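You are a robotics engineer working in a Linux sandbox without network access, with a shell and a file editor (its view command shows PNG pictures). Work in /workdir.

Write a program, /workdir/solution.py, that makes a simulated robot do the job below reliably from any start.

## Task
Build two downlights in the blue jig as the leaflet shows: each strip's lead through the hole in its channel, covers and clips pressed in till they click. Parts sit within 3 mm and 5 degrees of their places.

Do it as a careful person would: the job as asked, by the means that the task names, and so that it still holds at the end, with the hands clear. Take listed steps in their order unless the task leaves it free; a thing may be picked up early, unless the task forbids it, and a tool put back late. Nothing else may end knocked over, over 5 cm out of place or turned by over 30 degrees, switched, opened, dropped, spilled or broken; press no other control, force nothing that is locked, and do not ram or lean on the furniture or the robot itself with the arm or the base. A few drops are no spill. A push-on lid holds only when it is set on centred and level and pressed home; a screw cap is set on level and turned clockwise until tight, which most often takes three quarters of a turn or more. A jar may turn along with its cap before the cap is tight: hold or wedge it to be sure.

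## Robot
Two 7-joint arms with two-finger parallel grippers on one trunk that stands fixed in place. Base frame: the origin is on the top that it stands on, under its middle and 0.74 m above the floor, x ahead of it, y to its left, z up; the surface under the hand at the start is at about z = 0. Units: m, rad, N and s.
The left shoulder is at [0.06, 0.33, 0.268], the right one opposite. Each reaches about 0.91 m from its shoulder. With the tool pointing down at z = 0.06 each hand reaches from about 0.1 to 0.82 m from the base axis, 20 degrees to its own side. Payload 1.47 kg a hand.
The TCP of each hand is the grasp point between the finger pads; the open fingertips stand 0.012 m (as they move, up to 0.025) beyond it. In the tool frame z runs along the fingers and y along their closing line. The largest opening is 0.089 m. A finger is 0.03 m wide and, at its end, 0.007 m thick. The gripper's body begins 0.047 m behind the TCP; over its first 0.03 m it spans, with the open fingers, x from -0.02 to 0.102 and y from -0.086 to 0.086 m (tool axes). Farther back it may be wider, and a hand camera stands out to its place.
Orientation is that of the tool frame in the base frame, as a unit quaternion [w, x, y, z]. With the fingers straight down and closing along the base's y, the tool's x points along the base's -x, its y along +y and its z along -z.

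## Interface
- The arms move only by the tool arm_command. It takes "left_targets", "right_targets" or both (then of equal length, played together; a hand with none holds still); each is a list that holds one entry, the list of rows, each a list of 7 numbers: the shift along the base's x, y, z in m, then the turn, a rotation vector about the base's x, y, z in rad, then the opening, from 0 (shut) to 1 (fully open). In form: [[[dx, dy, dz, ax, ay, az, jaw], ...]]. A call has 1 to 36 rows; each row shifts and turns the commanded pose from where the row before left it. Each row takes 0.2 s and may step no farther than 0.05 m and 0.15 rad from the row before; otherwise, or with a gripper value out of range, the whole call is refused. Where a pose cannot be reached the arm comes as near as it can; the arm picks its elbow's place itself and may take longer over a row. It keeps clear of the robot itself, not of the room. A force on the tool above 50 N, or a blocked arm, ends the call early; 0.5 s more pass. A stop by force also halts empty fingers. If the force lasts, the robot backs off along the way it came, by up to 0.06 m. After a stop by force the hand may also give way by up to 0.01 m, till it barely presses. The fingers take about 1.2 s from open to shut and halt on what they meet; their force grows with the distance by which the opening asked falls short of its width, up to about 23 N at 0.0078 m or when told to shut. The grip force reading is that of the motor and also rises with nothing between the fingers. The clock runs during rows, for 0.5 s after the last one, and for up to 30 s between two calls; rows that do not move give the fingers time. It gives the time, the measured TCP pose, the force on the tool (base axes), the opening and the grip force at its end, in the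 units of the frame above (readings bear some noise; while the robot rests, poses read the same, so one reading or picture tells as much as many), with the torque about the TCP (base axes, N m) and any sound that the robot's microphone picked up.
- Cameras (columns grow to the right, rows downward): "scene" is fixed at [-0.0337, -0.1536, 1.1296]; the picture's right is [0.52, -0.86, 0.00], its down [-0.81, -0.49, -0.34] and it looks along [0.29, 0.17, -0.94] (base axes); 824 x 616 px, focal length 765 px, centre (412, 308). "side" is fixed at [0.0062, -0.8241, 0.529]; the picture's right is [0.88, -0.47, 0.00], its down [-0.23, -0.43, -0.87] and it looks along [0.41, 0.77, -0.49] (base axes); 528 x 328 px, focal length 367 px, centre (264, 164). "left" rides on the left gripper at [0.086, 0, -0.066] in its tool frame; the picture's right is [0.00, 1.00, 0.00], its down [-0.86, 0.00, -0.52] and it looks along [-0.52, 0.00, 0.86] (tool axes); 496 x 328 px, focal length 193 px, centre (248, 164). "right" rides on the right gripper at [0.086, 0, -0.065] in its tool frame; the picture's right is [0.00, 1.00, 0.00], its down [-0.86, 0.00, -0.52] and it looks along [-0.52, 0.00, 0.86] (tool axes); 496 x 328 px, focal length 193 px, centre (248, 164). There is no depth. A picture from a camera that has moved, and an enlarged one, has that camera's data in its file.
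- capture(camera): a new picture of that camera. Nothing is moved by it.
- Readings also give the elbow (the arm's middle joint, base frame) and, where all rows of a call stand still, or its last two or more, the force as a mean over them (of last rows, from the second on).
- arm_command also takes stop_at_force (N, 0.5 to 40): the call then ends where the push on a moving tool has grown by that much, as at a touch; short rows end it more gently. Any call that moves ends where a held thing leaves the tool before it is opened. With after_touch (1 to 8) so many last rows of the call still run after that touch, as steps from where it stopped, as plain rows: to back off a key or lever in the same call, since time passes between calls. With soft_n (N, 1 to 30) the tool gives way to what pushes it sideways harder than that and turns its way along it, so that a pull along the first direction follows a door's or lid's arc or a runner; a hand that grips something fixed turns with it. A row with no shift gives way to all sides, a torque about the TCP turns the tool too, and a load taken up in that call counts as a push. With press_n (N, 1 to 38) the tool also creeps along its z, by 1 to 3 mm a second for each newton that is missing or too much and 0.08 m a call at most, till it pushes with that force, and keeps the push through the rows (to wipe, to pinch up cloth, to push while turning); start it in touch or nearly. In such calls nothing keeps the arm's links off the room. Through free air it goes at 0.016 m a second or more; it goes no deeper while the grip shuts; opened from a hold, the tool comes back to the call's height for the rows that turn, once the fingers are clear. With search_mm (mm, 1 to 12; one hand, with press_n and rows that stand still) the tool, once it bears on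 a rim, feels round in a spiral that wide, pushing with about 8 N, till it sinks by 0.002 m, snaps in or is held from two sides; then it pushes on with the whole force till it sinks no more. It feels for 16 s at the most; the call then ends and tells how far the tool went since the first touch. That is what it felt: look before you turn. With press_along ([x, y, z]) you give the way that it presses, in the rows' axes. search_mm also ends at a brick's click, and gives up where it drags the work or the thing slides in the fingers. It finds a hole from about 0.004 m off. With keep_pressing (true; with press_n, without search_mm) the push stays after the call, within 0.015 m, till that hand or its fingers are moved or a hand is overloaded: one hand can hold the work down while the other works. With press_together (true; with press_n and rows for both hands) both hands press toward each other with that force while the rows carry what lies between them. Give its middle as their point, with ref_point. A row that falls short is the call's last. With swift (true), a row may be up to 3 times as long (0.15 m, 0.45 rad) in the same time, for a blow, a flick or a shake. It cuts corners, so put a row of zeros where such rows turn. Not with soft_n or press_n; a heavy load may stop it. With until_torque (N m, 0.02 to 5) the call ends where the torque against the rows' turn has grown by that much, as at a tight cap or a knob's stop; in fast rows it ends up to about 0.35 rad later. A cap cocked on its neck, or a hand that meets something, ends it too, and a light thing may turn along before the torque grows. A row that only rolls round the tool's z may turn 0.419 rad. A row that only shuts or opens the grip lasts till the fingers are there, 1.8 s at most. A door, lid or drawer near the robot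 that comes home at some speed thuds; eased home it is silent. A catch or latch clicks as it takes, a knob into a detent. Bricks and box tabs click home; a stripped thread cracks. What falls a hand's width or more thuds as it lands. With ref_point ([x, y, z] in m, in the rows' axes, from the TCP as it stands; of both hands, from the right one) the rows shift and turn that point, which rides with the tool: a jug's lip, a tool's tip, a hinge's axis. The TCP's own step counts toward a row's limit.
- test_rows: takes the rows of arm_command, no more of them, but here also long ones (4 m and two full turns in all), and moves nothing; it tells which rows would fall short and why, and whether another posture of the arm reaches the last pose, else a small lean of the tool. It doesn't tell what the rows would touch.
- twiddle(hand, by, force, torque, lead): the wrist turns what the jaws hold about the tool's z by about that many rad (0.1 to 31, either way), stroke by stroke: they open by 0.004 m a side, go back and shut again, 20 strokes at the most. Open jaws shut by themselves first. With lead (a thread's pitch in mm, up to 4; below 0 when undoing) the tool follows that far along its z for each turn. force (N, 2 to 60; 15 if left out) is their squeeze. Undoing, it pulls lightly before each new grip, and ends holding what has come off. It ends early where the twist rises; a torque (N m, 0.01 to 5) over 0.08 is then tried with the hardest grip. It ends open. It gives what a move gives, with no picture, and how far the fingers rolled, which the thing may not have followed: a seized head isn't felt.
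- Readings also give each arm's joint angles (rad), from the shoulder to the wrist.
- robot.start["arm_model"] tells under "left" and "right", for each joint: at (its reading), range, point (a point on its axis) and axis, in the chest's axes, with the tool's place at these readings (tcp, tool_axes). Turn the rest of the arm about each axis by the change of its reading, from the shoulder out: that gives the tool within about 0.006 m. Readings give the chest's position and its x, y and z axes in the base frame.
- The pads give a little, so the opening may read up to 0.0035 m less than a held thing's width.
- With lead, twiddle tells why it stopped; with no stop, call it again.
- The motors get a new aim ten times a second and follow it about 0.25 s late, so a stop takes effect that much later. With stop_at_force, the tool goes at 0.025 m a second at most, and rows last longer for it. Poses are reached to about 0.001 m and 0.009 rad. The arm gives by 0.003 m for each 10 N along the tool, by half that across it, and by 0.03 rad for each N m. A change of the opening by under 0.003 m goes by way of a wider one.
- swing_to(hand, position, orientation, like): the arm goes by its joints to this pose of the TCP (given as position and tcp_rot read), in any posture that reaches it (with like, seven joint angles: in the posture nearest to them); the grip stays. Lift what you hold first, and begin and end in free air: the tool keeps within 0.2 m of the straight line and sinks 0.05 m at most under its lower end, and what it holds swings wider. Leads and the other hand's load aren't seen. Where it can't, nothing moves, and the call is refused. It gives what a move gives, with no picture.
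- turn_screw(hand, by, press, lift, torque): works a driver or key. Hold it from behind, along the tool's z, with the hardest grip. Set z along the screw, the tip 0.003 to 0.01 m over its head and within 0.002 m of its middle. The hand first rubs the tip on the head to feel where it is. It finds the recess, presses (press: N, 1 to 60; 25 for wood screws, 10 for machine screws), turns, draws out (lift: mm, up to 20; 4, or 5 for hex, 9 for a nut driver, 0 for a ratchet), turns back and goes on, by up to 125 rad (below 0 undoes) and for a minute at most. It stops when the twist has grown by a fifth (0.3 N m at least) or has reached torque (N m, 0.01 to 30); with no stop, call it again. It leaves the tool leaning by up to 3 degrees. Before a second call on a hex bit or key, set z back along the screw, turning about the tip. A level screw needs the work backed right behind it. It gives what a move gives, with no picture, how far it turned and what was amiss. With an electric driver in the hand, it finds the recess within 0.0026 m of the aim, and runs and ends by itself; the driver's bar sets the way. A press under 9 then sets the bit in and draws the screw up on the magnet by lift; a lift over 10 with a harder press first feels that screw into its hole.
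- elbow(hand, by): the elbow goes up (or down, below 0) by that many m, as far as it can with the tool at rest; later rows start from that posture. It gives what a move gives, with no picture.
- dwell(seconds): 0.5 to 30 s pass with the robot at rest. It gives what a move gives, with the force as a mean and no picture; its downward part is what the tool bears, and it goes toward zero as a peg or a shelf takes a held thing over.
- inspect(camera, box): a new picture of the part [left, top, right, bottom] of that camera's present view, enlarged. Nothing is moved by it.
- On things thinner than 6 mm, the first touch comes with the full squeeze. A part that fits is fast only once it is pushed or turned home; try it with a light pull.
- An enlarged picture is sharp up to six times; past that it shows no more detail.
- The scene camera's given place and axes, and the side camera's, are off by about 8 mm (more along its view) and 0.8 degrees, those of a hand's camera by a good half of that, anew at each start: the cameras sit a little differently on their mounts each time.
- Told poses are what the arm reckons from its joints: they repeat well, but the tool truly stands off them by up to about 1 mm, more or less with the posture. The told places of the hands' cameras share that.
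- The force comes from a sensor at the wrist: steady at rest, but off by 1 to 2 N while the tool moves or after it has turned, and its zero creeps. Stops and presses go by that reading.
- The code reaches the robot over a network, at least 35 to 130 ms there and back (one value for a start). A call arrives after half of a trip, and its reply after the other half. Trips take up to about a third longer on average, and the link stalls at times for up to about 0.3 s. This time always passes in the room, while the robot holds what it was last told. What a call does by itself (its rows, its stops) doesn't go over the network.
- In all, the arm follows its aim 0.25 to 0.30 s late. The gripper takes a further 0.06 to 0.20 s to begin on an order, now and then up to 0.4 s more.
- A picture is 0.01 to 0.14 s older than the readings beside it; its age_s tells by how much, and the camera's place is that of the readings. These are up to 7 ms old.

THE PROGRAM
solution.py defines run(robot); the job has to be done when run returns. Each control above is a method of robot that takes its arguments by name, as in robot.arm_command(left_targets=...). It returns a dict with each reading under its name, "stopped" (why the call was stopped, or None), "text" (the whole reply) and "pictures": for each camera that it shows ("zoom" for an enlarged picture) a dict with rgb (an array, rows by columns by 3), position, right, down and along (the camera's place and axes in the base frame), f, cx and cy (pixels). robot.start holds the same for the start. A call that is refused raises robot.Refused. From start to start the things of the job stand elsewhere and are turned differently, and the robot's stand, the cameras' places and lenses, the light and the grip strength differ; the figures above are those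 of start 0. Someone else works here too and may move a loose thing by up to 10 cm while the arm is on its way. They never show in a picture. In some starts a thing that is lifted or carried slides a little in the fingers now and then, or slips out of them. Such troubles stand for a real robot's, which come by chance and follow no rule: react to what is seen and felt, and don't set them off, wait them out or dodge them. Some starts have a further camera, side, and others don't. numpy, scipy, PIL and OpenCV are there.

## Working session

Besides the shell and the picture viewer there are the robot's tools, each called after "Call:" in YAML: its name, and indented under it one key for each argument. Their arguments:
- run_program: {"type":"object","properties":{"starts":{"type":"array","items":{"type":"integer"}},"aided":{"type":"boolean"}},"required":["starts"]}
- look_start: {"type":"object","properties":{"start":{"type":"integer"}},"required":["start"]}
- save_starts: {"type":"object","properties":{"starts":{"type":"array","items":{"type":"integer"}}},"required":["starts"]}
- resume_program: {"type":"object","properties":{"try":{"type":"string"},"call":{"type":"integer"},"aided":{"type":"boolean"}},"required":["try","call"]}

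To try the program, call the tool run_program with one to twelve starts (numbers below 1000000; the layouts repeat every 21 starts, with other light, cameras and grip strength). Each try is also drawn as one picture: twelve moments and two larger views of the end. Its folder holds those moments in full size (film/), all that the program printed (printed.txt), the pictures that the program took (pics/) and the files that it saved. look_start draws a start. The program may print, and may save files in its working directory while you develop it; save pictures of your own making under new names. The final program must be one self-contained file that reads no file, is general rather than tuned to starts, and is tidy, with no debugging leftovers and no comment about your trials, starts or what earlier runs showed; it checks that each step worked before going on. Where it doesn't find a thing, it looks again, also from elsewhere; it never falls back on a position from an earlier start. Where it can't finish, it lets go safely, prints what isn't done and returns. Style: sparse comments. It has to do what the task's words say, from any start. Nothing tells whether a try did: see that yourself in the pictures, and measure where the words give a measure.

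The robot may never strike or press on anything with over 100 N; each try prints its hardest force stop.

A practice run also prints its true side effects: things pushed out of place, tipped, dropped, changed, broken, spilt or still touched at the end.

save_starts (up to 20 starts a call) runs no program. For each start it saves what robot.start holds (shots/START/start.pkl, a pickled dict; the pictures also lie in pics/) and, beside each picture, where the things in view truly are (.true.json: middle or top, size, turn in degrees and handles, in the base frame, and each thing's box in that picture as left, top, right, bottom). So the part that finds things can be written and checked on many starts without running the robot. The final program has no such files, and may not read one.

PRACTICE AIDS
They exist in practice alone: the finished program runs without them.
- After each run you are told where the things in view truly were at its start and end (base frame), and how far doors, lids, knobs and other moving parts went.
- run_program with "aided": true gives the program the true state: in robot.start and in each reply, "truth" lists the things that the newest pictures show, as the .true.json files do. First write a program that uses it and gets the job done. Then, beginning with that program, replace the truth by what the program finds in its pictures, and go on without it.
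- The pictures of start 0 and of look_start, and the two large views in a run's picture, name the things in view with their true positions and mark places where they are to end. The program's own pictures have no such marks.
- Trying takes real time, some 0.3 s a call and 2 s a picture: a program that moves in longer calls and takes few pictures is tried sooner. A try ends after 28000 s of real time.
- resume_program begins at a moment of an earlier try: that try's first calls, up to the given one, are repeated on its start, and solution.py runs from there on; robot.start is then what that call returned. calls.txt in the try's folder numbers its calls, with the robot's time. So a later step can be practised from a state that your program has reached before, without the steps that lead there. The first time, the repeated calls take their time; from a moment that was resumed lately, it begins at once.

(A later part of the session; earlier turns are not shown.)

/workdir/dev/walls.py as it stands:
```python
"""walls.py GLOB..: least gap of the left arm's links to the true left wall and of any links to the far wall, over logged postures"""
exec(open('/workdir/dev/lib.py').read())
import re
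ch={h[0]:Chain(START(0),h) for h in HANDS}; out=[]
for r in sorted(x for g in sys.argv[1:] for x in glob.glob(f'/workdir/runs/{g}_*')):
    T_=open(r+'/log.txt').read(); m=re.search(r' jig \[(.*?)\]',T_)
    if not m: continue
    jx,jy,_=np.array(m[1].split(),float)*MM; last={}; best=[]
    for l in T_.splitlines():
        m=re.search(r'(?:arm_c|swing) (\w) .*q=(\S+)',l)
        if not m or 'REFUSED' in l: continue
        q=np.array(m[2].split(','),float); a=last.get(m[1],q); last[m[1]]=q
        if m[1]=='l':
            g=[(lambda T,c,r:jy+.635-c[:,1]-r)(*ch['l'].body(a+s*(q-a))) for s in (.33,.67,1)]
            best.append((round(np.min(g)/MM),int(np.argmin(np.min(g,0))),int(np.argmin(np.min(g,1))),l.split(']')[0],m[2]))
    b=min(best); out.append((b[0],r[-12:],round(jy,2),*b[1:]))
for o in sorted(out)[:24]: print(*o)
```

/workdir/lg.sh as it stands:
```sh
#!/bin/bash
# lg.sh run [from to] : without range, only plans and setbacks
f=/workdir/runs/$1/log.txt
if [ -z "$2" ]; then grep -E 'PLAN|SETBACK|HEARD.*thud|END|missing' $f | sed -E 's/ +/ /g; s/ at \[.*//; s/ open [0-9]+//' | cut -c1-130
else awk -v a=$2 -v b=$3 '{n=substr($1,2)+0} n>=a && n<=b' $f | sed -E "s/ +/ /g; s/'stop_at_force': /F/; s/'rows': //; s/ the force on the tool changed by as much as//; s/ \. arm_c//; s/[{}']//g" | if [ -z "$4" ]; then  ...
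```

Call:
run_program:
  starts: [168,170,173,175,177,178,180,183,184,185,186,187]

```text
start 168: the program ran to its end; ended at 1440 s after 945 calls; force stops 0; side effects: none; picture: runs/030_start168/film.png
truly, at the start (base frame, m): downlight housing middle [0.257, 0.404, 0.024], turned -1.0 degrees; wired led strip middle [0.508, 0.367, 0.02], turned 89.0 degrees; channel reflector middle [0.182, -0.139, 0.011], turned -120.0 degrees; wired led strip middle [0.491, 0.582, 0.02], turned 121.0 degrees; channel reflector middle [0.465, -0.321, 0.011], turned -55.0 degrees; downlight housing middle [0.231, 0.598, 0.024], turned -179.0 degrees; wired led strip middle [0.357, 0.133, 0.03], turned -141.0 degrees; channel reflector middle [0.279, -0.193, 0.011], turned -101.0 degrees; wired led strip middle [0.309, 0.233, 0.024], turned 5.0 degrees; channel reflector middle [0.198, -0.383, 0.011], turned -74.0 degrees; channel cover middle [0.39, -0.065, 0.007], turned -1.0 degrees; spring clip middle [0.275, -0.086, 0.005], turned -111.0 degrees; channel cover middle [0.388, -0.163, 0.007], turned -22.0 degrees; spring clip middle [0.378, 0.054, 0.008], turned -168.0 degrees; channel cover middle [0.061, -0.193, 0.007], turned -84.0 degrees; spring clip middle [0.371, 0.013, 0.011], turned -171.0 degrees
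truly, at the end (base frame, m): downlight housing middle [0.28, 0.055, 0.054], turned 0.0 degrees; wired led strip middle [0.281, 0.211, 0.036], turned 1.0 degrees; channel reflector middle [0.28, 0.081, 0.067], turned -180.0 degrees; wired led strip middle [0.28, 0.081, 0.036], turned -180.0 degrees; channel reflector middle [0.28, 0.029, 0.067], turned 0.0 degrees; downlight housing middle [0.28, 0.185, 0.054], turned -180.0 degrees; wired led strip middle [0.28, 0.159, 0.036], turned 180.0 degrees; channel reflector middle [0.28, 0.16, 0.067], turned 0.0 degrees; wired led strip middle [0.281, 0.029, 0.036], turned 0.0 degrees; channel reflector middle [0.28, 0.211, 0.067], turned 0.0 degrees; channel cover middle [0.28, 0.029, 0.079], turned 0.0 degrees; spring clip middle [0.362, 0.186, 0.057], turned 180.0 degrees; channel cover middle [0.28, 0.159, 0.079], turned 0.0 degrees; spring clip middle [0.362, 0.055, 0.057], turned -180.0 degrees; channel cover middle [0.28, 0.211, 0.079], turned -179.0 degrees; spring clip middle [0.198, 0.054, 0.057], turned 0.0 degrees
Trying again: the fingers did not shut on the clip.
Both downlights are built.

start 170: the program ran to its end; ended at 1016 s after 751 calls; force stops 0; side effects: none; picture: runs/030_start170/film.png
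truly, at the start (base frame, m): downlight housing middle [0.267, 0.263, 0.024], turned -2.0 degrees; wired led strip middle [0.587, 0.294, 0.02], turned -103.0 degrees; channel reflector middle [0.126, -0.054, 0.011], turned 125.0 degrees; wired led strip middle [0.49, 0.329, 0.034], turned 0.0 degrees; channel reflector middle [0.211, -0.183, 0.011], turned 13.0 degrees; downlight housing middle [0.316, 0.471, 0.024], turned -133.0 degrees; wired led strip middle [0.526, 0.459, 0.02], turned -84.0 degrees; channel reflector middle [0.325, -0.292, 0.011], turned -38.0 degrees; wired led strip middle [0.345, 0.115, 0.03], turned -65.0 degrees; channel reflector middle [0.437, -0.461, 0.011], turned -149.0 degrees; channel cover middle [0.439, -0.153, 0.007], turned -2.0 degrees; spring clip middle [0.434, -0.059, 0.005], turned 178.0 degrees; channel cover middle [0.181, -0.4, 0.007], turned 175.0 degrees; spring clip middle [0.309, -0.204, 0.005], turned -173.0 degrees; channel cover middle [0.465, -0.256, 0.007], turned 107.0 degrees; spring clip middle [0.422, 0.062, 0.011], turned -174.0 degrees
truly, at the end (base frame, m): downlight housing middle [0.33, -0.045, 0.054], turned 0.0 degrees; wired led strip middle [0.331, -0.071, 0.036], turned -180.0 degrees; channel reflector middle [0.331, 0.111, 0.067], turned -180.0 degrees; wired led strip middle [0.331, 0.111, 0.036], turned 0.0 degrees; channel reflector middle [0.331, -0.019, 0.067], turned 0.0 degrees; downlight housing middle [0.33, 0.085, 0.054], turned -180.0 degrees; wired led strip middle [0.33, -0.019, 0.036], turned -179.0 degrees; channel reflector middle [0.331, -0.071, 0.067], turned 0.0 degrees; wired led strip middle [0.331, 0.058, 0.036], turned 0.0 degrees; channel reflector middle [0.331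, 0.059, 0.067], turned -180.0 degrees; channel cover middle [0.33, -0.071, 0.079], turned 0.0 degrees; spring clip middle [0.248, 0.084, 0.057], turned -180.0 degrees; channel cover middle [0.33, 0.111, 0.079], turned 180.0 degrees; spring clip middle [0.412, 0.085, 0.057], turned -179.0 degrees; channel cover middle [0.33, -0.019, 0.079], turned -180.0 degrees; spring clip middle [0.248, -0.046, 0.057], turned -180.0 degrees
Both downlights are built.

start 173: the program ran to its end; ended at 1461 s after 1043 calls; force stops 0; side effects: none; picture: runs/030_start173/film.png
truly, at the start (base frame, m): downlight housing middle [0.301, 0.396, 0.024], turned 1.0 degrees; wired led strip middle [0.478, 0.52, 0.034], turned 7.0 degrees; channel reflector middle [0.106, -0.047, 0.011], turned 115.0 degrees; wired led strip middle [0.519, 0.602, 0.02], turned -149.0 degrees; channel reflector middle [0.246, -0.055, 0.011], turned -32.0 degrees; downlight housing middle [0.074, 0.531, 0.024], turned 33.0 degrees; wired led strip middle [0.328, 0.28, 0.03], turned -161.0 degrees; channel reflector middle [0.27, -0.163, 0.011], turned -36.0 degrees; wired led strip middle [0.5, 0.385, 0.013], turned 98.0 degrees; channel reflector middle [0.271, -0.314, 0.011], turned 39.0 degrees; channel cover middle [0.441, -0.024, 0.007], turned -3.0 degrees; spring clip middle [0.516, 0.192, 0.005], turned 0.0 degrees; channel cover middle [0.452, -0.088, 0.007], turned -4.0 degrees; spring clip middle [0.123, 0.101, 0.005], turned -94.0 degrees; channel cover middle [0.437, -0.161, 0.007], turned -1.0 degrees; spring clip middle [0.465, 0.026, 0.005], turned -174.0 degrees
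truly, at the end (base frame, m): downlight housing middle [0.33, 0.235, 0.054], turned 0.0 degrees; wired led strip middle [0.33, 0.131, 0.036], turned 0.0 degrees; channel reflector middle [0.33, 0.131, 0.067], turned -180.0 degrees; wired led strip middle [0.329, 0.261, 0.036], turned -180.0 degrees; channel reflector middle [0.33, 0.21, 0.067], turned 0.0 degrees; downlight housing middle [0.33, 0.105, 0.054], turned 0.0 degrees; wired led strip middle [0.329, 0.209, 0.036], turned 180.0 degrees; channel reflector middle [0.33, 0.261, 0.067], turned 0.0 degrees; wired led strip middle [0.331, 0.079, 0.036], turned 0.0 degrees; channel reflector middle [0.33, 0.078, 0.067], turned 0.0 degrees; channel cover middle [0.33, 0.261, 0.079], turned 0.0 degrees; spring clip middle [0.248, 0.235, 0.057], turned 0.0 degrees; channel cover middle [0.33, 0.079, 0.079], turned 0.0 degrees; spring clip middle [0.412, 0.104, 0.057], turned 178.0 degrees; channel cover middle [0.33, 0.131, 0.079], turned 0.0 degrees; spring clip middle [0.248, 0.105, 0.057], turned 0.0 degrees
Trying again: the strip did not go home.
Trying again: the clip is not seen where it was set down.
Trying again: the clip slipped out of its grip.
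Both downlights are built.

start 175: the program ran to its end; ended at 1298 s after 964 calls; force stops 0; side effects: none; picture: runs/030_start175/film.png
truly, at the start (base frame, m): downlight housing middle [0.304, 0.294, 0.024], turned 19.0 degrees; wired led strip middle [0.473, 0.22, 0.02], turned -97.0 degrees; channel reflector middle [0.155, -0.083, 0.011], turned 93.0 degrees; wired led strip middle [0.437, 0.048, 0.005], turned 92.0 degrees; channel reflector middle [0.26, -0.294, 0.011], turned 129.0 degrees; downlight housing middle [0.319, 0.473, 0.024], turned -180.0 degrees; wired led strip middle [0.493, 0.341, 0.034], turned 1.0 degrees; channel reflector middle [0.143, -0.455, 0.011], turned -14.0 degrees; wired led strip middle [0.501, 0.483, 0.02], turned -162.0 degrees; channel reflector middle [0.392, -0.324, 0.011], turned -156.0 degrees; channel cover middle [0.326, -0.148, 0.007], turned 174.0 degrees; spring clip middle [0.439, -0.178, 0.005], turned -17.0 degrees; channel cover middle [0.378, -0.459, 0.007], turned 93.0 degrees; spring clip middle [0.146, 0.129, 0.005], turned 30.0 degrees; channel cover middle [0.546, -0.332, 0.007], turned 87.0 degrees; spring clip middle [0.427, -0.046, 0.008], turned -180.0 degrees
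truly, at the end (base frame, m): downlight housing middle [0.33, -0.045, 0.054], turned 0.0 degrees; wired led strip middle [0.33, -0.019, 0.036], turned -1.0 degrees; wired led strip middle [0.33, -0.071, 0.036], turned -1.0 degrees; channel reflector middle [0.33, -0.071, 0.067], turned 0.0 degrees; downlight housing middle [0.331, 0.085, 0.054], turned 180.0 degrees; wired led strip middle [0.331, 0.058, 0.036], turned 0.0 degrees; channel reflector middle [0.331, 0.111, 0.067], turned 0.0 degrees; wired led strip middle [0.331, 0.111, 0.036], turned 180.0 degrees; channel reflector middle [0.331, 0.058, 0.067], turned -180.0 degrees; channel cover middle [0.331, 0.059, 0.079], turned 180.0 degrees; spring clip middle [0.412, -0.046, 0.057], turned -180.0 degrees; channel cover middle [0.33, -0.071, 0.079], turned -180.0 degrees; spring clip middle [0.248, -0.045, 0.057], turned 180.0 degrees; channel cover middle [0.331, 0.111, 0.079], turned 0.0 degrees; spring clip middle [0.413, 0.085, 0.057], turned 180.0 degrees; channel cover middle [0.33, -0.019, 0.079], turned 180.0 degrees
Trying again: the strip is not where it was seen.
Trying again: the reflector is not where it was seen.
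Trying again: the clip slipped out of its grip.
Both downlights are built.

start 177: the program ran to its end; ended at 1044 s after 766 calls; force stops 0; side effects: none; picture: runs/030_start177/film.png
truly, at the start (base frame, m): downlight housing middle [0.266, 0.347, 0.024], turned -4.0 degrees; wired led strip middle [0.502, 0.541, 0.02], turned 109.0 degrees; channel reflector middle [0.096, 0.12, 0.011], turned -149.0 degrees; wired led strip middle [0.443, 0.552, 0.02], turned 87.0 degrees; channel reflector middle [0.185, -0.059, 0.011], turned -1.0 degrees; downlight housing middle [0.23, 0.523, 0.024], turned 172.0 degrees; wired led strip middle [0.442, 0.331, 0.013], turned 82.0 degrees; channel reflector middle [0.159, -0.188, 0.011], turned -96.0 degrees; wired led strip middle [0.283, 0.138, 0.03], turned 115.0 degrees; channel reflector middle [0.263, -0.18, 0.011], turned 171.0 degrees; channel cover middle [0.404, -0.066, 0.007], turned 7.0 degrees; spring clip middle [0.142, 0.392, 0.005], turned -85.0 degrees; channel cover middle [0.378, -0.393, 0.007], turned -13.0 degrees; spring clip middle [0.201, 0.111, 0.015], turned -172.0 degrees; channel cover middle [0.21, -0.373, 0.007], turned -25.0 degrees; spring clip middle [0.342, -0.013, 0.014], turned 90.0 degrees
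truly, at the end (base frame, m): downlight housing middle [0.28, 0.055, 0.054], turned 0.0 degrees; wired led strip middle [0.28, 0.081, 0.036], turned 0.0 degrees; wired led strip middle [0.281, 0.029, 0.036], turned 0.0 degrees; channel reflector middle [0.28, 0.029, 0.067], turned 0.0 degrees; downlight housing middle [0.279, 0.185, 0.054], turned 180.0 degrees; wired led strip middle [0.279, 0.212, 0.036], turned -180.0 degrees; channel reflector middle [0.28, 0.211, 0.067], turned -180.0 degrees; wired led strip middle [0.279, 0.159, 0.036], turned -180.0 degrees; channel reflector middle [0.279, 0.159, 0.067], turned -180.0 degrees; channel cover middle [0.28, 0.029, 0.079], turned 0.0 degrees; spring clip middle [0.198, 0.055, 0.057], turned 0.0 degrees; channel cover middle [0.279, 0.159, 0.079], turned 0.0 degrees; spring clip middle [0.361, 0.185, 0.057], turned -180.0 degrees; channel cover middle [0.279, 0.211, 0.079], turned 0.0 degrees; spring clip middle [0.197, 0.185, 0.057], turned -180.0 degrees; channel cover middle [0.28, 0.081, 0.079], turned 180.0 degrees
Trying again: the housing is not where it was seen.
Both downlights are built.

start 178: the program ran to its end; ended at 1107 s after 799 calls; force stops 0; side effects: none; picture: runs/030_start178/film.png
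truly, at the start (base frame, m): downlight housing middle [0.232, 0.247, 0.024], turned -3.0 degrees; wired led strip middle [0.437, 0.47, 0.02], turned -91.0 degrees; channel reflector middle [0.185, -0.478, 0.011], turned -8.0 degrees; wired led strip middle [0.25, 0.11, 0.03], turned 88.0 degrees; channel reflector middle [0.209, -0.246, 0.011], turned 2.0 degrees; downlight housing middle [0.174, 0.483, 0.024], turned -27.0 degrees; wired led strip middle [0.457, 0.275, 0.034], turned 4.0 degrees; channel reflector middle [0.217, -0.311, 0.011], turned -3.0 degrees; wired led strip middle [0.246, 0.015, 0.03], turned -163.0 degrees; channel reflector middle [0.21, -0.393, 0.011], turned -7.0 degrees; channel cover middle [0.399, -0.188, 0.007], turned -3.0 degrees; spring clip middle [0.367, 0.134, 0.015], turned 155.0 degrees; channel cover middle [0.228, -0.154, 0.007], turned 152.0 degrees; spring clip middle [0.358, -0.122, 0.009], turned 116.0 degrees; channel cover middle [0.385, -0.316, 0.007], turned -149.0 degrees; spring clip middle [0.431, 0.15, 0.005], turned -58.0 degrees
truly, at the end (base frame, m): downlight housing middle [0.28, -0.045, 0.054], turned 0.0 degrees; channel reflector middle [0.28, 0.059, 0.067], turned 180.0 degrees; channel reflector middle [0.281, -0.019, 0.067], turned 0.0 degrees; downlight housing middle [0.28, 0.085, 0.054], turned 0.0 degrees; wired led strip middle [0.28, 0.11, 0.036], turned 0.0 degrees; channel reflector middle [0.281, 0.111, 0.067], turned 0.0 degrees; channel reflector middle [0.28, -0.071, 0.067], turned 0.0 degrees; channel cover middle [0.28, -0.071, 0.079], turned 0.0 degrees; spring clip middle [0.198, -0.045, 0.057], turned 180.0 degrees; channel cover middle [0.28, 0.111, 0.079], turned 180.0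 degrees; spring clip middle [0.362, 0.084, 0.057], turned 180.0 degrees; channel cover middle [0.28, -0.019, 0.079], turned 180.0 degrees; spring clip middle [0.198, 0.085, 0.057], turned 0.0 degrees; channel cover middle [0.28, 0.059, 0.079], turned -1.0 degrees; spring clip middle [0.362, -0.045, 0.057], turned 180.0 degrees; strip holder middle [0.456, 0.299, 0.028], turned -86.0 degrees
Trying again: the reflector is not where it was seen.
Both downlights are built.

start 180: the program ran to its end; ended at 1260 s after 847 calls; force stops 0; side effects: none; picture: runs/030_start180/film.png
truly, at the start (base frame, m): downlight housing middle [0.201, 0.168, 0.025], turned 132.0 degrees; wired led strip middle [0.495, 0.091, 0.02], turned 79.0 degrees; channel reflector middle [0.122, -0.038, 0.011], turned -135.0 degrees; wired led strip middle [0.408, 0.083, 0.03], turned -95.0 degrees; channel reflector middle [0.207, -0.265, 0.011], turned 7.0 degrees; downlight housing middle [0.249, 0.423, 0.024], turned 127.0 degrees; wired led strip middle [0.38, -0.017, 0.03], turned 8.0 degrees; channel reflector middle [0.264, -0.367, 0.011], turned 32.0 degrees; wired led strip middle [0.519, 0.411, 0.02], turned 78.0 degrees; channel reflector middle [0.069, -0.43, 0.011], turned -13.0 degrees; channel cover middle [0.453, -0.219, 0.007], turned 0.0 degrees; spring clip middle [0.464, -0.162, 0.005], turned 19.0 degrees; channel cover middle [0.485, -0.43, 0.007], turned 168.0 degrees; spring clip middle [0.609, 0.16, 0.005], turned 169.0 degrees; channel cover middle [0.42, -0.322, 0.007], turned 129.0 degrees; spring clip middle [0.357, -0.187, 0.005], turned -96.0 degrees
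truly, at the end (base frame, m): downlight housing middle [0.33, 0.035, 0.054], turned -180.0 degrees; wired led strip middle [0.331, -0.069, 0.036], turned -1.0 degrees; wired led strip middle [0.33, 0.062, 0.036], turned -180.0 degrees; channel reflector middle [0.33, -0.121, 0.067], turned 0.0 degrees; downlight housing middle [0.33, -0.095, 0.054], turned 180.0 degrees; wired led strip middle [0.329, -0.121, 0.036], turned 0.0 degrees; channel reflector middle [0.331, 0.01, 0.067], turned 0.0 degrees; wired led strip middle [0.33, 0.009, 0.036], turned 1.0 degrees; channel reflector middle [0.331, -0.07, 0.067], turned 0.0 degrees; channel cover middle [0.33, -0.121, 0.079], turned 0.0 degrees; spring clip middle [0.412, 0.035, 0.057], turned -180.0 degrees; channel cover middle [0.33, 0.009, 0.079], turned 180.0 degrees; spring clip middle [0.248, 0.035, 0.057], turned -180.0 degrees; channel cover middle [0.33, -0.069, 0.079], turned 179.0 degrees; spring clip middle [0.412, -0.095, 0.057], turned -180.0 degrees; channel cover middle [0.33, 0.061, 0.079], turned -180.0 degrees
Trying again: the housing is not where it was seen.
Both downlights are built.

start 183: the program ran to its end; ended at 1421 s after 1167 calls; force stops 0; side effects: none; picture: runs/030_start183/film.png
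truly, at the start (base frame, m): downlight housing middle [0.312, 0.392, 0.024], turned 14.0 degrees; wired led strip middle [0.482, 0.529, 0.02], turned -108.0 degrees; channel reflector middle [0.154, 0.057, 0.011], turned 140.0 degrees; wired led strip middle [0.508, 0.299, 0.02], turned 79.0 degrees; channel reflector middle [0.348, -0.409, 0.011], turned -154.0 degrees; downlight housing middle [0.244, 0.602, 0.024], turned 71.0 degrees; wired led strip middle [0.434, 0.15, 0.01], turned 59.0 degrees; channel reflector middle [0.107, -0.174, 0.011], turned 30.0 degrees; wired led strip middle [0.3, 0.187, 0.03], turned 20.0 degrees; channel reflector middle [0.213, -0.251, 0.011], turned 88.0 degrees; channel cover middle [0.441, -0.068, 0.007], turned -4.0 degrees; spring clip middle [0.391, -0.022, 0.009], turned 76.0 degrees; channel cover middle [0.406, -0.146, 0.007], turned 21.0 degrees; spring clip middle [0.166, 0.149, 0.005], turned -45.0 degrees; channel cover middle [0.552, -0.224, 0.007], turned 1.0 degrees; spring clip middle [0.241, -0.07, 0.005], turned -156.0 degrees
truly, at the end (base frame, m): downlight housing middle [0.331, 0.185, 0.054], turned 0.0 degrees; wired led strip middle [0.331, 0.211, 0.036], turned 180.0 degrees; channel reflector middle [0.331, 0.212, 0.067], turned -180.0 degrees; wired led strip middle [0.331, 0.081, 0.036], turned 0.0 degrees; channel reflector middle [0.331, 0.03, 0.067], turned 180.0 degrees; downlight housing middle [0.331, 0.055, 0.054], turned 180.0 degrees; wired led strip middle [0.33, 0.03, 0.036], turned 0.0 degrees; channel reflector middle [0.33, 0.159, 0.067], turned 0.0 degrees; wired led strip middle [0.331, 0.16, 0.036], turned 0.0 degrees; channel reflector middle [0.331, 0.081, 0.067], turned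 0.0 degrees; channel cover middle [0.331, 0.029, 0.079], turned 0.0 degrees; spring clip middle [0.249, 0.055, 0.057], turned 0.0 degrees; channel cover middle [0.331, 0.159, 0.079], turned 0.0 degrees; spring clip middle [0.249, 0.186, 0.057], turned 0.0 degrees; channel cover middle [0.331, 0.211, 0.079], turned 0.0 degrees; spring clip middle [0.413, 0.055, 0.057], turned 179.0 degrees
Trying again: the reflector slipped out of its grip.
Trying again: the reflector is not seen where it was set down.
Trying again: the fingers did not shut on the reflector.
Trying again: no reflector can be taken.
Trying again: no reflector can be taken.
Trying again: the cover is not where it was seen.
Both downlights are built.

start 184: the program ran to its end; ended at 1059 s after 792 calls; force stops 0; side effects: none; picture: runs/030_start184/film.png
truly, at the start (base frame, m): downlight housing middle [0.351, 0.326, 0.024], turned -3.0 degrees; wired led strip middle [0.395, 0.531, 0.02], turned 163.0 degrees; channel reflector middle [0.291, -0.11, 0.011], turned 9.0 degrees; wired led strip middle [0.609, 0.35, 0.02], turned -74.0 degrees; channel reflector middle [0.263, -0.196, 0.011], turned 7.0 degrees; downlight housing middle [0.158, 0.516, 0.024], turned -78.0 degrees; wired led strip middle [0.206, 0.146, 0.005], turned 94.0 degrees; channel reflector middle [0.199, -0.266, 0.011], turned 7.0 degrees; wired led strip middle [0.545, 0.471, 0.02], turned -131.0 degrees; channel reflector middle [0.19, -0.394, 0.011], turned 72.0 degrees; channel cover middle [0.449, -0.108, 0.007], turned -4.0 degrees; spring clip middle [0.433, -0.011, 0.005], turned 66.0 degrees; channel cover middle [0.426, -0.175, 0.007], turned -3.0 degrees; spring clip middle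 [0.455, 0.216, 0.005], turned -89.0 degrees; channel cover middle [0.426, -0.255, 0.007], turned -4.0 degrees; spring clip middle [0.204, 0.002, 0.005], turned 83.0 degrees
truly, at the end (base frame, m): downlight housing middle [0.33, 0.136, 0.054], turned 0.0 degrees; wired led strip middle [0.331, 0.162, 0.036], turned 180.0 degrees; channel reflector middle [0.33, 0.031, 0.067], turned 0.0 degrees; wired led strip middle [0.33, 0.03, 0.036], turned 0.0 degrees; channel reflector middle [0.33, 0.162, 0.067], turned 0.0 degrees; downlight housing middle [0.33, 0.005, 0.054], turned 180.0 degrees; wired led strip middle [0.33, -0.022, 0.036], turned 0.0 degrees; channel reflector middle [0.33, -0.021, 0.067], turned 0.0 degrees; wired led strip middle [0.331, 0.11, 0.036], turned -180.0 degrees; channel reflector middle [0.33, 0.11, 0.067], turned 0.0 degrees; channel cover middle [0.33, -0.021, 0.079], turned 0.0 degrees; spring clip middle [0.412, 0.135, 0.057], turned -179.0 degrees; channel cover middle [0.33, 0.031, 0.079], turned 0.0 degrees; spring clip middle [0.412, 0.004, 0.057], turned 180.0 degrees; channel cover middle [0.33, 0.11, 0.079], turned 0.0 degrees; spring clip middle [0.248, 0.005, 0.057], turned 180.0 degrees
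Trying again: the strip is not seen where it was set down.
Trying again: the housing slipped out of its grip.
Both downlights are built.

start 185: the program ran to its end; ended at 1302 s after 916 calls; force stops 0; side effects: none; picture: runs/030_start185/film.png
truly, at the start (base frame, m): downlight housing middle [0.255, 0.195, 0.024], turned 1.0 degrees; wired led strip middle [0.44, 0.327, 0.034], turned 0.0 degrees; channel reflector middle [0.256, -0.499, 0.011], turned -26.0 degrees; wired led strip middle [0.482, 0.411, 0.02], turned 137.0 degrees; channel reflector middle [0.192, -0.261, 0.011], turned 25.0 degrees; downlight housing middle [0.231, 0.354, 0.024], turned 12.0 degrees; wired led strip middle [0.44, 0.231, 0.034], turned 0.0 degrees; channel reflector middle [0.241, -0.369, 0.011], turned 1.0 degrees; wired led strip middle [0.431, 0.145, 0.009], turned -74.0 degrees; channel reflector middle [0.239, -0.423, 0.011], turned -2.0 degrees; channel cover middle [0.392, -0.193, 0.007], turned -164.0 degrees; spring clip middle [0.152, 0.099, 0.005], turned 43.0 degrees; channel cover middle [0.37, -0.29, 0.007], turned 0.0 degrees; spring clip middle [0.294, 0.1, 0.015], turned -114.0 degrees; channel cover middle [0.382, -0.359, 0.007], turned 1.0 degrees; spring clip middle [0.193, -0.024, 0.015], turned 0.0 degrees
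truly, at the end (base frame, m): downlight housing middle [0.28, -0.095, 0.054], turned 0.0 degrees; wired led strip middle [0.281, -0.069, 0.036], turned 0.0 degrees; channel reflector middle [0.28, -0.121, 0.067], turned 0.0 degrees; wired led strip middle [0.279, 0.009, 0.036], turned -179.0 degrees; channel reflector middle [0.28, 0.061, 0.067], turned 0.0 degrees; downlight housing middle [0.28, 0.035, 0.054], turned 0.0 degrees; wired led strip middle [0.28, 0.061, 0.036], turned 1.0 degrees; channel reflector middle [0.28, 0.009, 0.067], turned 1.0 degrees; wired led strip middle [0.279, -0.121, 0.036], turned 0.0 degrees; channel reflector middle [0.281, -0.069, 0.067], turned -1.0 degrees; channel cover middle [0.28, 0.061, 0.079], turned -179.0 degrees; spring clip middle [0.362, 0.036, 0.057], turned -180.0 degrees; channel cover middle [0.281, -0.069, 0.079], turned -1.0 degrees; spring clip middle [0.362, -0.095, 0.057], turned 179.0 degrees; channel cover middle [0.28, -0.121, 0.079], turned 0.0 degrees; spring clip middle [0.198, -0.094, 0.057], turned -1.0 degrees
Trying again: the clip slipped out of its grip.
Trying again: the clip slipped out of its grip.
Both downlights are built.

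start 186: the program ran to its end; ended at 1036 s after 763 calls; force stops 0; side effects: none; picture: runs/030_start186/film.png
truly, at the start (base frame, m): downlight housing middle [0.27, 0.373, 0.024], turned -178.0 degrees; wired led strip middle [0.515, 0.61, 0.02], turned 109.0 degrees; channel reflector middle [0.159, -0.022, 0.011], turned 176.0 degrees; wired led strip middle [0.32, 0.226, 0.03], turned -42.0 degrees; channel reflector middle [0.302, -0.004, 0.011], turned -8.0 degrees; downlight housing middle [0.295, 0.584, 0.024], turned 168.0 degrees; wired led strip middle [0.543, 0.384, 0.02], turned -3.0 degrees; channel reflector middle [0.161, 0.118, 0.011], turned 68.0 degrees; wired led strip middle [0.504, 0.421, 0.034], turned -5.0 degrees; channel reflector middle [0.172, -0.176, 0.011], turned 71.0 degrees; channel cover middle [0.453, -0.043, 0.007], turned 21.0 degrees; spring clip middle [0.502, 0.32, 0.005], turned 112.0 degrees; channel cover middle [0.345, -0.305, 0.007], turned -5.0 degrees; spring clip middle [0.425, 0.156, 0.008], turned 180.0 degrees; channel cover middle [0.44, -0.135, 0.007], turned 8.0 degrees; spring clip middle [0.434, 0.319, 0.005], turned -55.0 degrees
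truly, at the end (base frame, m): downlight housing middle [0.33, 0.104, 0.054], turned 180.0 degrees; wired led strip middle [0.331, 0.131, 0.036], turned 0.0 degrees; channel reflector middle [0.33, 0.13, 0.067], turned 180.0 degrees; wired led strip middle [0.331, 0.261, 0.036], turned 0.0 degrees; channel reflector middle [0.33, 0.209, 0.067], turned 0.0 degrees; downlight housing middle [0.331, 0.235, 0.054], turned -180.0 degrees; wired led strip middle [0.33, 0.079, 0.036], turned 0.0 degrees; channel reflector middle [0.33, 0.261, 0.067], turned -180.0 degrees; wired led strip middle [0.331, 0.209, 0.036], turned 0.0 degrees; channel reflector middle [0.33, 0.079, 0.067], turned 0.0 degrees; channel cover middle [0.33, 0.078, 0.079], turned 0.0 degrees; spring clip middle [0.413, 0.235, 0.057], turned -180.0 degrees; channel cover middle [0.33, 0.13, 0.079], turned 0.0 degrees; spring clip middle [0.412, 0.104, 0.057], turned 179.0 degrees; channel cover middle [0.331, 0.261, 0.079], turned 0.0 degrees; spring clip middle [0.249, 0.235, 0.057], turned 0.0 degrees
Both downlights are built.

start 187: the program ran to its end; ended at 1048 s after 757 calls; force stops 0; side effects: none; picture: runs/030_start187/film.png
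truly, at the start (base frame, m): downlight housing middle [0.293, 0.077, 0.024], turned 3.0 degrees; wired led strip middle [0.502, 0.24, 0.034], turned -2.0 degrees; channel reflector middle [0.254, -0.319, 0.011], turned -7.0 degrees; wired led strip middle [0.509, 0.277, 0.02], turned 3.0 degrees; channel reflector middle [0.226, -0.387, 0.011], turned 168.0 degrees; downlight housing middle [0.234, 0.28, 0.024], turned -119.0 degrees; wired led strip middle [0.306, -0.055, 0.03], turned -162.0 degrees; channel reflector middle [0.311, -0.508, 0.011], turned -89.0 degrees; wired led strip middle [0.498, 0.096, 0.034], turned -2.0 degrees; channel reflector middle [0.129, -0.561, 0.011], turned 123.0 degrees; channel cover middle [0.44, -0.315, 0.007], turned -1.0 degrees; spring clip middle [0.336, -0.26, 0.015], turned 48.0 degrees; channel cover middle [0.451, -0.416, 0.007], turned 55.0 degrees; spring clip middle [0.192, -0.079, 0.005], turned 16.0 degrees; channel cover middle [0.492, -0.624, 0.007], turned -18.0 degrees; spring clip middle [0.469, 0.012, 0.005], turned 121.0 degrees
truly, at the end (base frame, m): downlight housing middle [0.33, -0.065, 0.054], turned 0.0 degrees; wired led strip middle [0.33, -0.091, 0.036], turned 0.0 degrees; channel reflector middle [0.33, -0.038, 0.067], turned 0.0 degrees; wired led strip middle [0.33, -0.221, 0.036], turned 0.0 degrees; channel reflector middle [0.33, -0.09, 0.067], turned 180.0 degrees; downlight housing middle [0.33, -0.195, 0.054], turned 180.0 degrees; wired led strip middle [0.33, -0.169, 0.036], turned 180.0 degrees; channel reflector middle [0.33, -0.221, 0.067], turned 0.0 degrees; wired led strip middle [0.33, -0.039, 0.036], turned 0.0 degrees; channel reflector middle [0.33, -0.169, 0.067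], turned 180.0 degrees; channel cover middle [0.33, -0.221, 0.079], turned 0.0 degrees; spring clip middle [0.248, -0.064, 0.057], turned 0.0 degrees; channel cover middle [0.33, -0.091, 0.079], turned 0.0 degrees; spring clip middle [0.248, -0.195, 0.057], turned 180.0 degrees; channel cover middle [0.33, -0.039, 0.079], turned 0.0 degrees; spring clip middle [0.412, -0.065, 0.057], turned 180.0 degrees
Trying again: the left arm found no way.
Trying again: the left arm found no way.
Both downlights are built.
```

```bash
cd /workdir; grep -l -E "leant|hardest press" runs/030_*/log.txt; grep -h HEARD runs/030_*/log.txt | sed -E 's/^\[[^]]*\] //' | sort | uniq -c | sort -rn | cut -c1-200 | head; grep -c REFUSED runs/030_*/log.txt | tr '\n' ' '; echo; grep "placed.*strip" runs/030_start178/log.txt | cut -c1-170; python3 dev/walls.py 030 | head -5; for s in 183 184 187; do echo == $s; ./lg.sh 030_start$s | grep -B2 -A2 SETBACK | cut -c1-110; done
```

```text
     96 HEARD ['heard: snap'] snap
      2 HEARD ['heard: thud'] thud
      1 HEARD ['heard: pop'] pop
runs/030_start168/log.txt:0 runs/030_start170/log.txt:0 runs/030_start173/log.txt:0 runs/030_start175/log.txt:0 runs/030_start177/log.txt:0 runs/030_start178/log.txt:0 runs/030_start180/log.txt:0 runs/030_start183/log.txt:0 runs/030_start184/log.txt:0 runs/030_start185/log.txt:12 runs/030_start186/log.txt:12 runs/030_start187/log.txt:0 
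[150 147s] placed #9 strip bel 0.97 sup 0.99 n 96 d=[0.9 0.4 0. ] r=[-0.   0.   0.2] [461.7 227.9  53.6] yaw 4.3 tilt 0.0
[171 182s] placed #15 strip bel 0.99 sup 0.99 n 139 d=[-0.3 -0.2 -0. ] r=[ 0.  -0.  -0.1] [ 459.7 -388.2   39.6] yaw -0.1 tilt 0.0
[296 374s] placed #51 strip bel 0.98 sup 0.99 n 140 d=[-0.4 -0.1 -0. ] r=[-0.  -0.   0.3] [279.3  58.8  55.6] yaw 0.2 tilt 0.1
[323 410s] placed #59 strip bel 0.75 sup 0.84 n 140 d=[ 0.1 -0.3 -0. ] r=[-0.  -0.   0.1] [279.8 111.   55.6] yaw 0.1 tilt 0.1
[346 440s] placed #67 strip bel 0.88 sup 0.91 n 140 d=[-0.2 -0.4 -0. ] r=[0.  0.  0.1] [280.2 -18.9  55.6] yaw 0.4 tilt 0.1
[369 472s] placed #75 strip bel 0.84 sup 0.89 n 140 d=[ 0.8 -0.1 -0. ] r=[-0.   0.   0.5] [281.3 -70.5  55.5] yaw 0.8 tilt 0.1
34 030_start187 -0.13 8 1 [125 138s -0.04,-0.56,0.12,2.02,0.07,1.68,0.16
41 030_start177 0.12 17 1 [675 909s 0.66,-0.68,-2.19,2.58,-0.18,1.38,-2.60
49 030_start175 0.02 5 0 [25 29s 0.04,-0.68,-0.00,2.39,-0.48,1.69,2.04
52 030_start185 -0.03 8 2 [28 28s 0.42,-1.06,0.02,2.70,-0.42,1.82,2.15
63 030_start178 0.02 8 2 [109 87s 0.86,-0.93,0.03,2.83,-0.30,1.03,1.00
== 183
[389 489s] PLAN reflector [153.4 57.4 21.5] yaw 140.3 tilt 0.0 left cost 0.1 width 31 tooltilt 0
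[413 520s] PLAN reflector [ 347.9 -409.6 21.5] yaw 25.7 tilt 0.0 right cost 0.1 width 31 tooltilt 0
[434 549s] SETBACK the reflector slipped out of its grip
[472 574s] PLAN reflector [ 212.4 -251.5 21.5] yaw 88.4 tilt 0.0 right cost 1.7 width 31 tooltilt 12
[501 617s] PLAN reflector [ 107.2 -174.2 21.5] yaw 30.2 tilt 0.0 right cost 1.9 width 31 tooltilt 12
[526 652s] SETBACK the reflector is not seen where it was set down
[556 670s] PLAN reflector [330.2 158.9 82.1] yaw 179.9 tilt 12.3 left cost 11.6 width 2 tooltilt 45
[565 686s] SETBACK the fingers did not shut on the reflector
[765 871s] SETBACK no reflector can be taken
[848 944s] SETBACK no reflector can be taken
[876 967s] PLAN cover [ 406.4 -146.6 14. ] yaw 21.0 tilt 0.0 right cost 0.0 width 37 tooltilt 0
[884 981s] SETBACK the cover is not where it was seen
[914 1003s] PLAN cover [ 465.5 -164.1 14. ] yaw 19.7 tilt 0.0 right cost 0.0 width 37 tooltilt 0
[938 1036s] PLAN cover [441.2 -68.6 14. ] yaw 176.2 tilt 0.0 right cost 0.1 width 37 tooltilt 0
== 184
[118 97s] bench [ -40. -536.] [732. 676.] [array([-2. , -2.6, -2.5]), array([ 0.1, 4.6, -1.1])] missing []
[118 97s] PLAN strip [186.4 145.3 8. ] yaw 94.4 tilt 82.0 left cost 2.3 width 2 tooltilt 8
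[166 172s] SETBACK the strip is not seen where it was set down
[189 187s] PLAN clip [433.4 -11. 4.5] yaw -70.5 tilt 90.0 right cost 5.9 width 35 tooltilt 0
[211 229s] PLAN clip [204.5 2.1 4.5] yaw -88.8 tilt 90.0 right cost 1.0 width 20 tooltilt 0
[233 270s] PLAN housing [351.2 325.5 0. ] yaw 177.1 tilt 0.0 left cost 0.0 width 20 tooltilt 0
[248 295s] SETBACK the housing slipped out of its grip
[279 309s] PLAN housing [158.6 515.8 0. ] yaw 101.7 tilt 0.0 left cost 0.6 width 20 tooltilt 0
[304 357s] PLAN strip [395.4 530.7 39.6] yaw 163.2 tilt 0.0 left cost 0.1 width 15 tooltilt 0
== 187
[570 756s] PLAN clip [ 239.5 -616.2 4.5] yaw -167.0 tilt 90.0 right cost 0.4 width 20 tooltilt 62
[600 800s] PLAN clip [192.2 -79.2 4.5] yaw 125.6 tilt 90.0 left cost 2.0 width 20 tooltilt 62
[615 825s] SETBACK the left arm found no way
[619 845s] SETBACK the left arm found no way
[654 869s] PLAN clip [469.3 11.1 4.5] yaw 98.6 tilt 90.0 right cost 1.1 width 20 tooltilt 48
[676 911s] PLAN clip [220.3 83.8 4.5] yaw -0.2 tilt 90.0 left cost 0.4 width 20 tooltilt 62
```

View /workdir/runs/030_start178/film.png

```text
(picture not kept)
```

```bash
cd /workdir && grep -E "heard: (pop|thud)" runs/030_*/log.txt | cut -c1-120; grep -c "heard: snap" runs/030_*/log.txt | tr '\n' ' '; echo; grep -E "heard: pop" runs/0[12]*/log.txt | cut -c1-120; f=$(grep -l "heard: pop" runs/030_*/log.txt); n=$(grep "heard: pop" $f | sed -E 's/^\[([0-9]+).*/\1/'); r=$(basename $(dirname $f)); ./lg.sh $r $((n-16)) $((n+10))
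```

```text
runs/030_start173/log.txt:[729 923s] HEARD ['heard: pop'] pop
runs/030_start173/log.txt:[936 1268s] HEARD ['heard: thud'] thud
runs/030_start175/log.txt:[792 1020s] HEARD ['heard: thud'] thud
runs/030_start168/log.txt:8 runs/030_start170/log.txt:8 runs/030_start173/log.txt:8 runs/030_start175/log.txt:8 runs/030_start177/log.txt:8 runs/030_start178/log.txt:8 runs/030_start180/log.txt:8 runs/030_start183/log.txt:8 runs/030_start184/log.txt:8 runs/030_start185/log.txt:8 runs/030_start186/log.txt:8 runs/030_start187/log.txt:8 
[713 904s] l F8, 22 [ 0. -0.4 -96.6] jaw 51.0 [440.3 -24.1 50.7] w 51.2
[714 904s] take #143 cover bel 1.00 sup 1.00 d=[ 0.1 -0.1 0. ] r=[-0. 0. -0.] [440.6 -25.1 14. ] yaw 176.7 tilt 0.0
[715 906s] l F3.5, 7 [ 0.3 -1. -18.9] jaw 51.0 [440.6 -24.3 31.3] w 51.2 
[716 908s] l 1 [0. 0. 0.] jaw 0.0 [440.6 -24.3 31.5] w 37.2 
[717 909s] l F10, 5 [ 0. -0.8 20.3] jaw 0.0 [440.6 -25.3 52.3] w 37.2 
[718 912s] l 7 [-0.2 1.3 94.5] jaw 0.0 [440.5 -24.1 147.4] w 37.2
[719 912s] load #144 cover bel 0.96 sup 0.96 tool d=[0.3 0.1 0.1] r=[-0. -0. -0.] 
[720 914s] . swing l [329.5 261.8 163.6] w 37.2
[722 914s] load #145 cover bel 0.80 sup 0.80 tool d=[-0.1 0. -0.1] r=[-0. -0. -0.] 
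[723 914s] base #146 housing bel 1.00 sup 1.00 d=[ 0.8 -0.3 -0. ] r=[ 0. -0. -0.] [330.9 235.2 29.8] yaw 0.2 tilt 0.1
[724 918s] l F8, 12 [ 0.7 -0.3 -48.3] jaw 0.0 [330.3 261.5 115. ] w 37.2
[725 918s] load #147 cover bel 0.90 sup 0.90 tool d=[-0. 0. -0.] r=[-0. -0. 0.] 
[726 918s] base #148 housing bel 0.98 sup 0.98 d=[ 0.1 -0.2 -0. ] r=[0. 0. 0.1] [331. 235. 29.7] yaw 0.2 tilt 0.1
[727 919s] l F8, 1 [ 0.2 -0.5 0.3] jaw 0.0 [330.4 261.4 116.1] w 37.2 
[728 922s] l F3.5, 18 [ 0.1 -0.4 -17.8] jaw 0.0 [330.9 260.8 103.3] w 36.8 STOP row 15 
[728 922s] HEARD [heard: snap] snap
[728 922s] touch [ 0.4 -0.2 -0. ] True
[729 923s] l 1 [0. 0. 0.] jaw 46.0 [330.9 260.8 103.2] w 46.0 
[729 923s] HEARD [heard: pop] pop
[730 925s] l F8, 5 [-0.4 0.2 20.1] jaw 46.0 [330. 261. 124.2] w 46.0 
[731 926s] l 4 [-0.5 0.5 39.2] jaw 46.0 [329.2 261.4 163.6] w 46.0 
[732 926s] placed #149 cover bel 0.94 sup 0.94 d=[ 0.2 0.2 -0. ] r=[-0. 0. -0.1] [331. 261.1 85.8] yaw -179.9 tilt 0.1
[732 926s] PLAN clip [465.3 26.5 4.5] yaw -171.8 tilt 90.0 right cost 1.1 width 20 open 34 tooltilt 0 at [-22.1 0. 3. ]
[733 932s] . swing l [271.7 541.6 360.1] w 46.0
[735 934s] r 1 [0. 0. 0.] jaw 34.0 [ 272.3 -541.1 360.4] w 34.1 
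[736 936s] . swing r [ 498.6 -342.9 280.3] w 34.1
[737 938s] . swing r [468.6 26.9 141. ] w 34.1
[739 939s] take #150 clip bel 0.99 sup 0.96 d=[-0.9 -0.3 0. ] r=[-0. 0. 0.] [464.4 26.1 4.5] yaw -166.4 tilt 90.0
```

```bash
cd /workdir && ./lg.sh 030_start187 600 625 q; echo; ./lg.sh 030_start183 516 566 | grep -v swing; ./lg.sh 030_start183 566 880 | grep -v -E "swing|jaw 88" | head -40
```

```text
[600 800s] placed #149 clip bel 0.99 sup 0.96 d=[-0.4 -0.5 0. ] r=[ 0. -0. -0.3] [ 411. -195.4 56.1] yaw -0.0 tilt 0.1
[600 800s] PLAN clip [192.2 -79.2 4.5] yaw 125.6 tilt 90.0 left cost 2.0 width 20 open 34 tooltilt 62 at [-22.7 0. 22.6]
[601 804s] . swing r [ 270.9 -541.1 360.6] w 34.4 q=-0.76,-0.60,-0.02,2.20,-0.01,1.54,0.02
[603 808s] . swing l [312.3 183.5 275.4] w 28.8 q=0.29,-0.26,0.43,2.16,-0.21,1.69,1.45
[604 810s] . swing l [245.4 -60.1 331.7] F [1. 0.2 1. ] w 28.8 q=0.83,-0.37,0.66,2.33,-0.91,1.14,2.34
[605 811s] . swing l [170.2 -85.9 141.7] F [ 1.2 -0.1 1. ] w 28.8 q=1.13,0.47,0.71,2.04,-1.09,1.69,2.64
[607 813s] l 1 [0. 0. 0.] jaw 34.0 [170.3 -85.9 142.1] F [ 1.3 -0.1 1.4] w 33.6 
[608 813s] take #150 clip bel 1.00 sup 1.00 d=[-0.2 0.1 -0. ] r=[-0. 0. -0.1] [192. -79.1 4.5] yaw -179.7 tilt 90.0
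[609 818s] l F8, 22 [ -0.1 0.5 -95.2] jaw 34.0 [170.8 -85.4 46.1] w 33.6 q=1.20,0.70,0.61,2.02,-1.19,1.63,2.80
[610 818s] take #151 clip bel 1.00 sup 0.99 d=[0.1 0. 0. ] r=[-0. 0. 0.1] [192.1 -79.1 4.5] yaw -161.6 tilt 90.0
[611 820s] l F3.5, 7 [ -0.4 -0. -18.9] jaw 34.0 [170.1 -85.1 27.4] w 33.6 
[612 822s] l 1 [0. 0. 0.] jaw 0.0 [170.1 -85.2 27.4] w 20.0 
[613 823s] l F10, 4 [ 0.3 -0.2 19.8] jaw 0.0 [170.7 -85.9 47. ] w 20.0 
[614 825s] l 7 [-0.2 0.3 95.2] jaw 0.0 [170.5 -85.3 142.4] w 20.0 q=1.14,0.47,0.70,2.05,-1.09,1.69,2.63
[615 825s] load #152 clip bel 0.97 sup 0.96 tool d=[0.3 0.4 0.3] r=[-0. -0. 0.] 
[615 825s] SETBACK the left arm found no way
[617 841s] l F3.5, 29 [ 0. 0. -113.4] jaw 0.0 [169.9 -85.9 29.2] w 20.0 q=1.20,0.76,0.61,1.99,-1.22,1.64,2.83
[618 843s] l 1 [0. 0. 0.] jaw 34.0 [170. -85.8 29.1] w 34.0 
[619 845s] l 8 [ 0.5 0.5 113.2] jaw 34.0 [170.7 -84.8 142.4] w 34.0 q=1.14,0.47,0.70,2.05,-1.09,1.69,2.63
[619 845s] SETBACK the left arm found no way
[620 848s] . swing l [225.2 -30.7 208.1] w 34.0 q=0.83,-0.11,0.71,2.34,-0.78,1.24,2.13
[621 850s] . swing l [185.1 -69.3 214.9] w 34.0 q=1.35,-0.10,0.04,2.20,-0.27,1.14,2.10
[623 852s] l 1 [0. 0. 0.] jaw 88.9 [185. -69.1 214.8] w 88.8 

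[516 641s] load #104 reflector bel 0.73 sup 0.77 tool d=[ 0.1 -0. 0.1] r=[0. 0.1 0. ] 
[517 641s] base #105 housing bel 1.00 sup 1.00 d=[ 0.7 -0.4 0. ] r=[ 0. 0. -0.1] [331.2 185.1 30. ] yaw 0.1 tilt 0.1
[518 644s] r F8, 11 [ 0.6 -0.6 -41.6] jaw 0.0 [320.9 159.1 125.4] w 30.2
[519 644s] load #106 reflector bel 0.74 sup 0.77 tool d=[2.7 0.6 0.6] r=[ 0.1 -0.2 0.4] 
[520 644s] base #107 housing bel 0.87 sup 0.90 d=[-0. -0.1 -0. ] r=[-0. 0. -0.1] [331.2 184.9 30. ] yaw 0.0 tilt 0.1
[521 644s] r F8, 1 [-2.7 0.3 0.8] jaw 0.0 [318.7 159. 126.9] w 30.2 
[522 647s] r F3.5, 11 [ -0.5 0.4 -20.4] jaw 0.0 [319. 159. 105.2] w 30.2 
[522 647s] touch [ 0.8 -0.4 -1.3] False
[523 648s] r 1 [0. 0. 0.] jaw 45.0 [318.5 159.2 105.1] w 44.3 
[524 650s] r F8, 5 [-0.3 0.2 21.4] jaw 45.0 [318.7 158.9 126.7] w 44.3 
[525 652s] r 4 [ 1.5 0.5 39.9] jaw 45.0 [320.1 159.2 167.2] w 44.3 
[526 652s] placed #108 reflector bel 0.85 sup 0.85 d=[ 1.3 -0.6 -0. ] r=[ 0. -0. -0.3] [332.4 158.4 77.3] yaw -0.2 tilt 0.1
[526 652s] SETBACK the reflector is not seen where it was set down
[529 656s] r 1 [0. 0. 0.] jaw 88.9 [344.3 204.7 211.8] w 88.9 
[556 670s] update #109 3 pictures
[556 670s] PLAN reflector [330.2 158.9 82.1] yaw 179.9 tilt 12.3 left cost 11.6 width 2 open 20 tooltilt 45 at [-25.9 -14.5 21. ]
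[557 675s] l 1 [0. 0. 0.] jaw 19.9 [295.6 109.8 207.4] F [-0.8 0. -1.3] w 20.2 
[560 678s] take #110 reflector bel 0.79 sup 0.79 d=[ 3.9 -2.7 -0. ] r=[-0. 0. 0.1] [334.1 156.2 82.1] yaw 179.9 tilt 12.3
[561 680s] l F8, 7 [ 6.7 10.2 -18.7] jaw 19.9 [353.3 134.9 134.3] w 20.2 
[562 680s] take #111 reflector bel 0.72 sup 0.72 d=[ 0. -0.1 -0. ] r=[-0. 0. 0.1] [334.1 156.2 82.1] yaw -180.0 tilt 12.3
[563 684s] l F3.5, 14 [ 5.6 22.7 -32.7] jaw 19.9 [359.5 157.1 102.3] w 20.2 
[564 685s] l 1 [0. 0. 0.] jaw 0.0 [359.5 157. 102.3] w 0.0 
[565 686s] l 1 [0. 0. 0.] jaw 19.9 [359.5 157. 102.3] w 20.2 
[565 686s] SETBACK the fingers did not shut on the reflector
[566 690s] l F16, 15 [-12.6 -32.2 50.6] jaw 19.9 [346.1 124.7 152.8] w 20.2
[566 690s] l F16, 15 [-12.6 -32.2 50.6] jaw 19.9 [346.1 124.7 152.8] w 20.2
[598 712s] update #112 3 pictures
[598 712s] stray reflector score 0.55 bel 0.66 [547.7 179.2 34. ] yaw -90.9 tilt 4.7
[687 792s] update #113 10 pictures
[687 792s] stray reflector score 0.46 bel 0.58 [541.6 -97.2 31.9] yaw -90.6 tilt 80.3
[765 871s] update #114 8 pictures
[765 871s] stray reflector score 0.57 bel 0.56 [570.9 -79.6 76.3] yaw -176.6 tilt 85.7
[765 871s] SETBACK no reflector can be taken
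[848 944s] update #115 10 pictures
[848 944s] SETBACK no reflector can be taken
[876 967s] update #116 3 pictures
[876 967s] PLAN cover [ 406.4 -146.6 14. ] yaw 21.0 tilt 0.0 right cost 0.0 width 37 open 51 tooltilt 0 at [ 0. 0. 17.8]
[879 973s] r 1 [0. 0. 0.] jaw 51.0 [ 270.5 -540.8 360.9] w 50.8 
```

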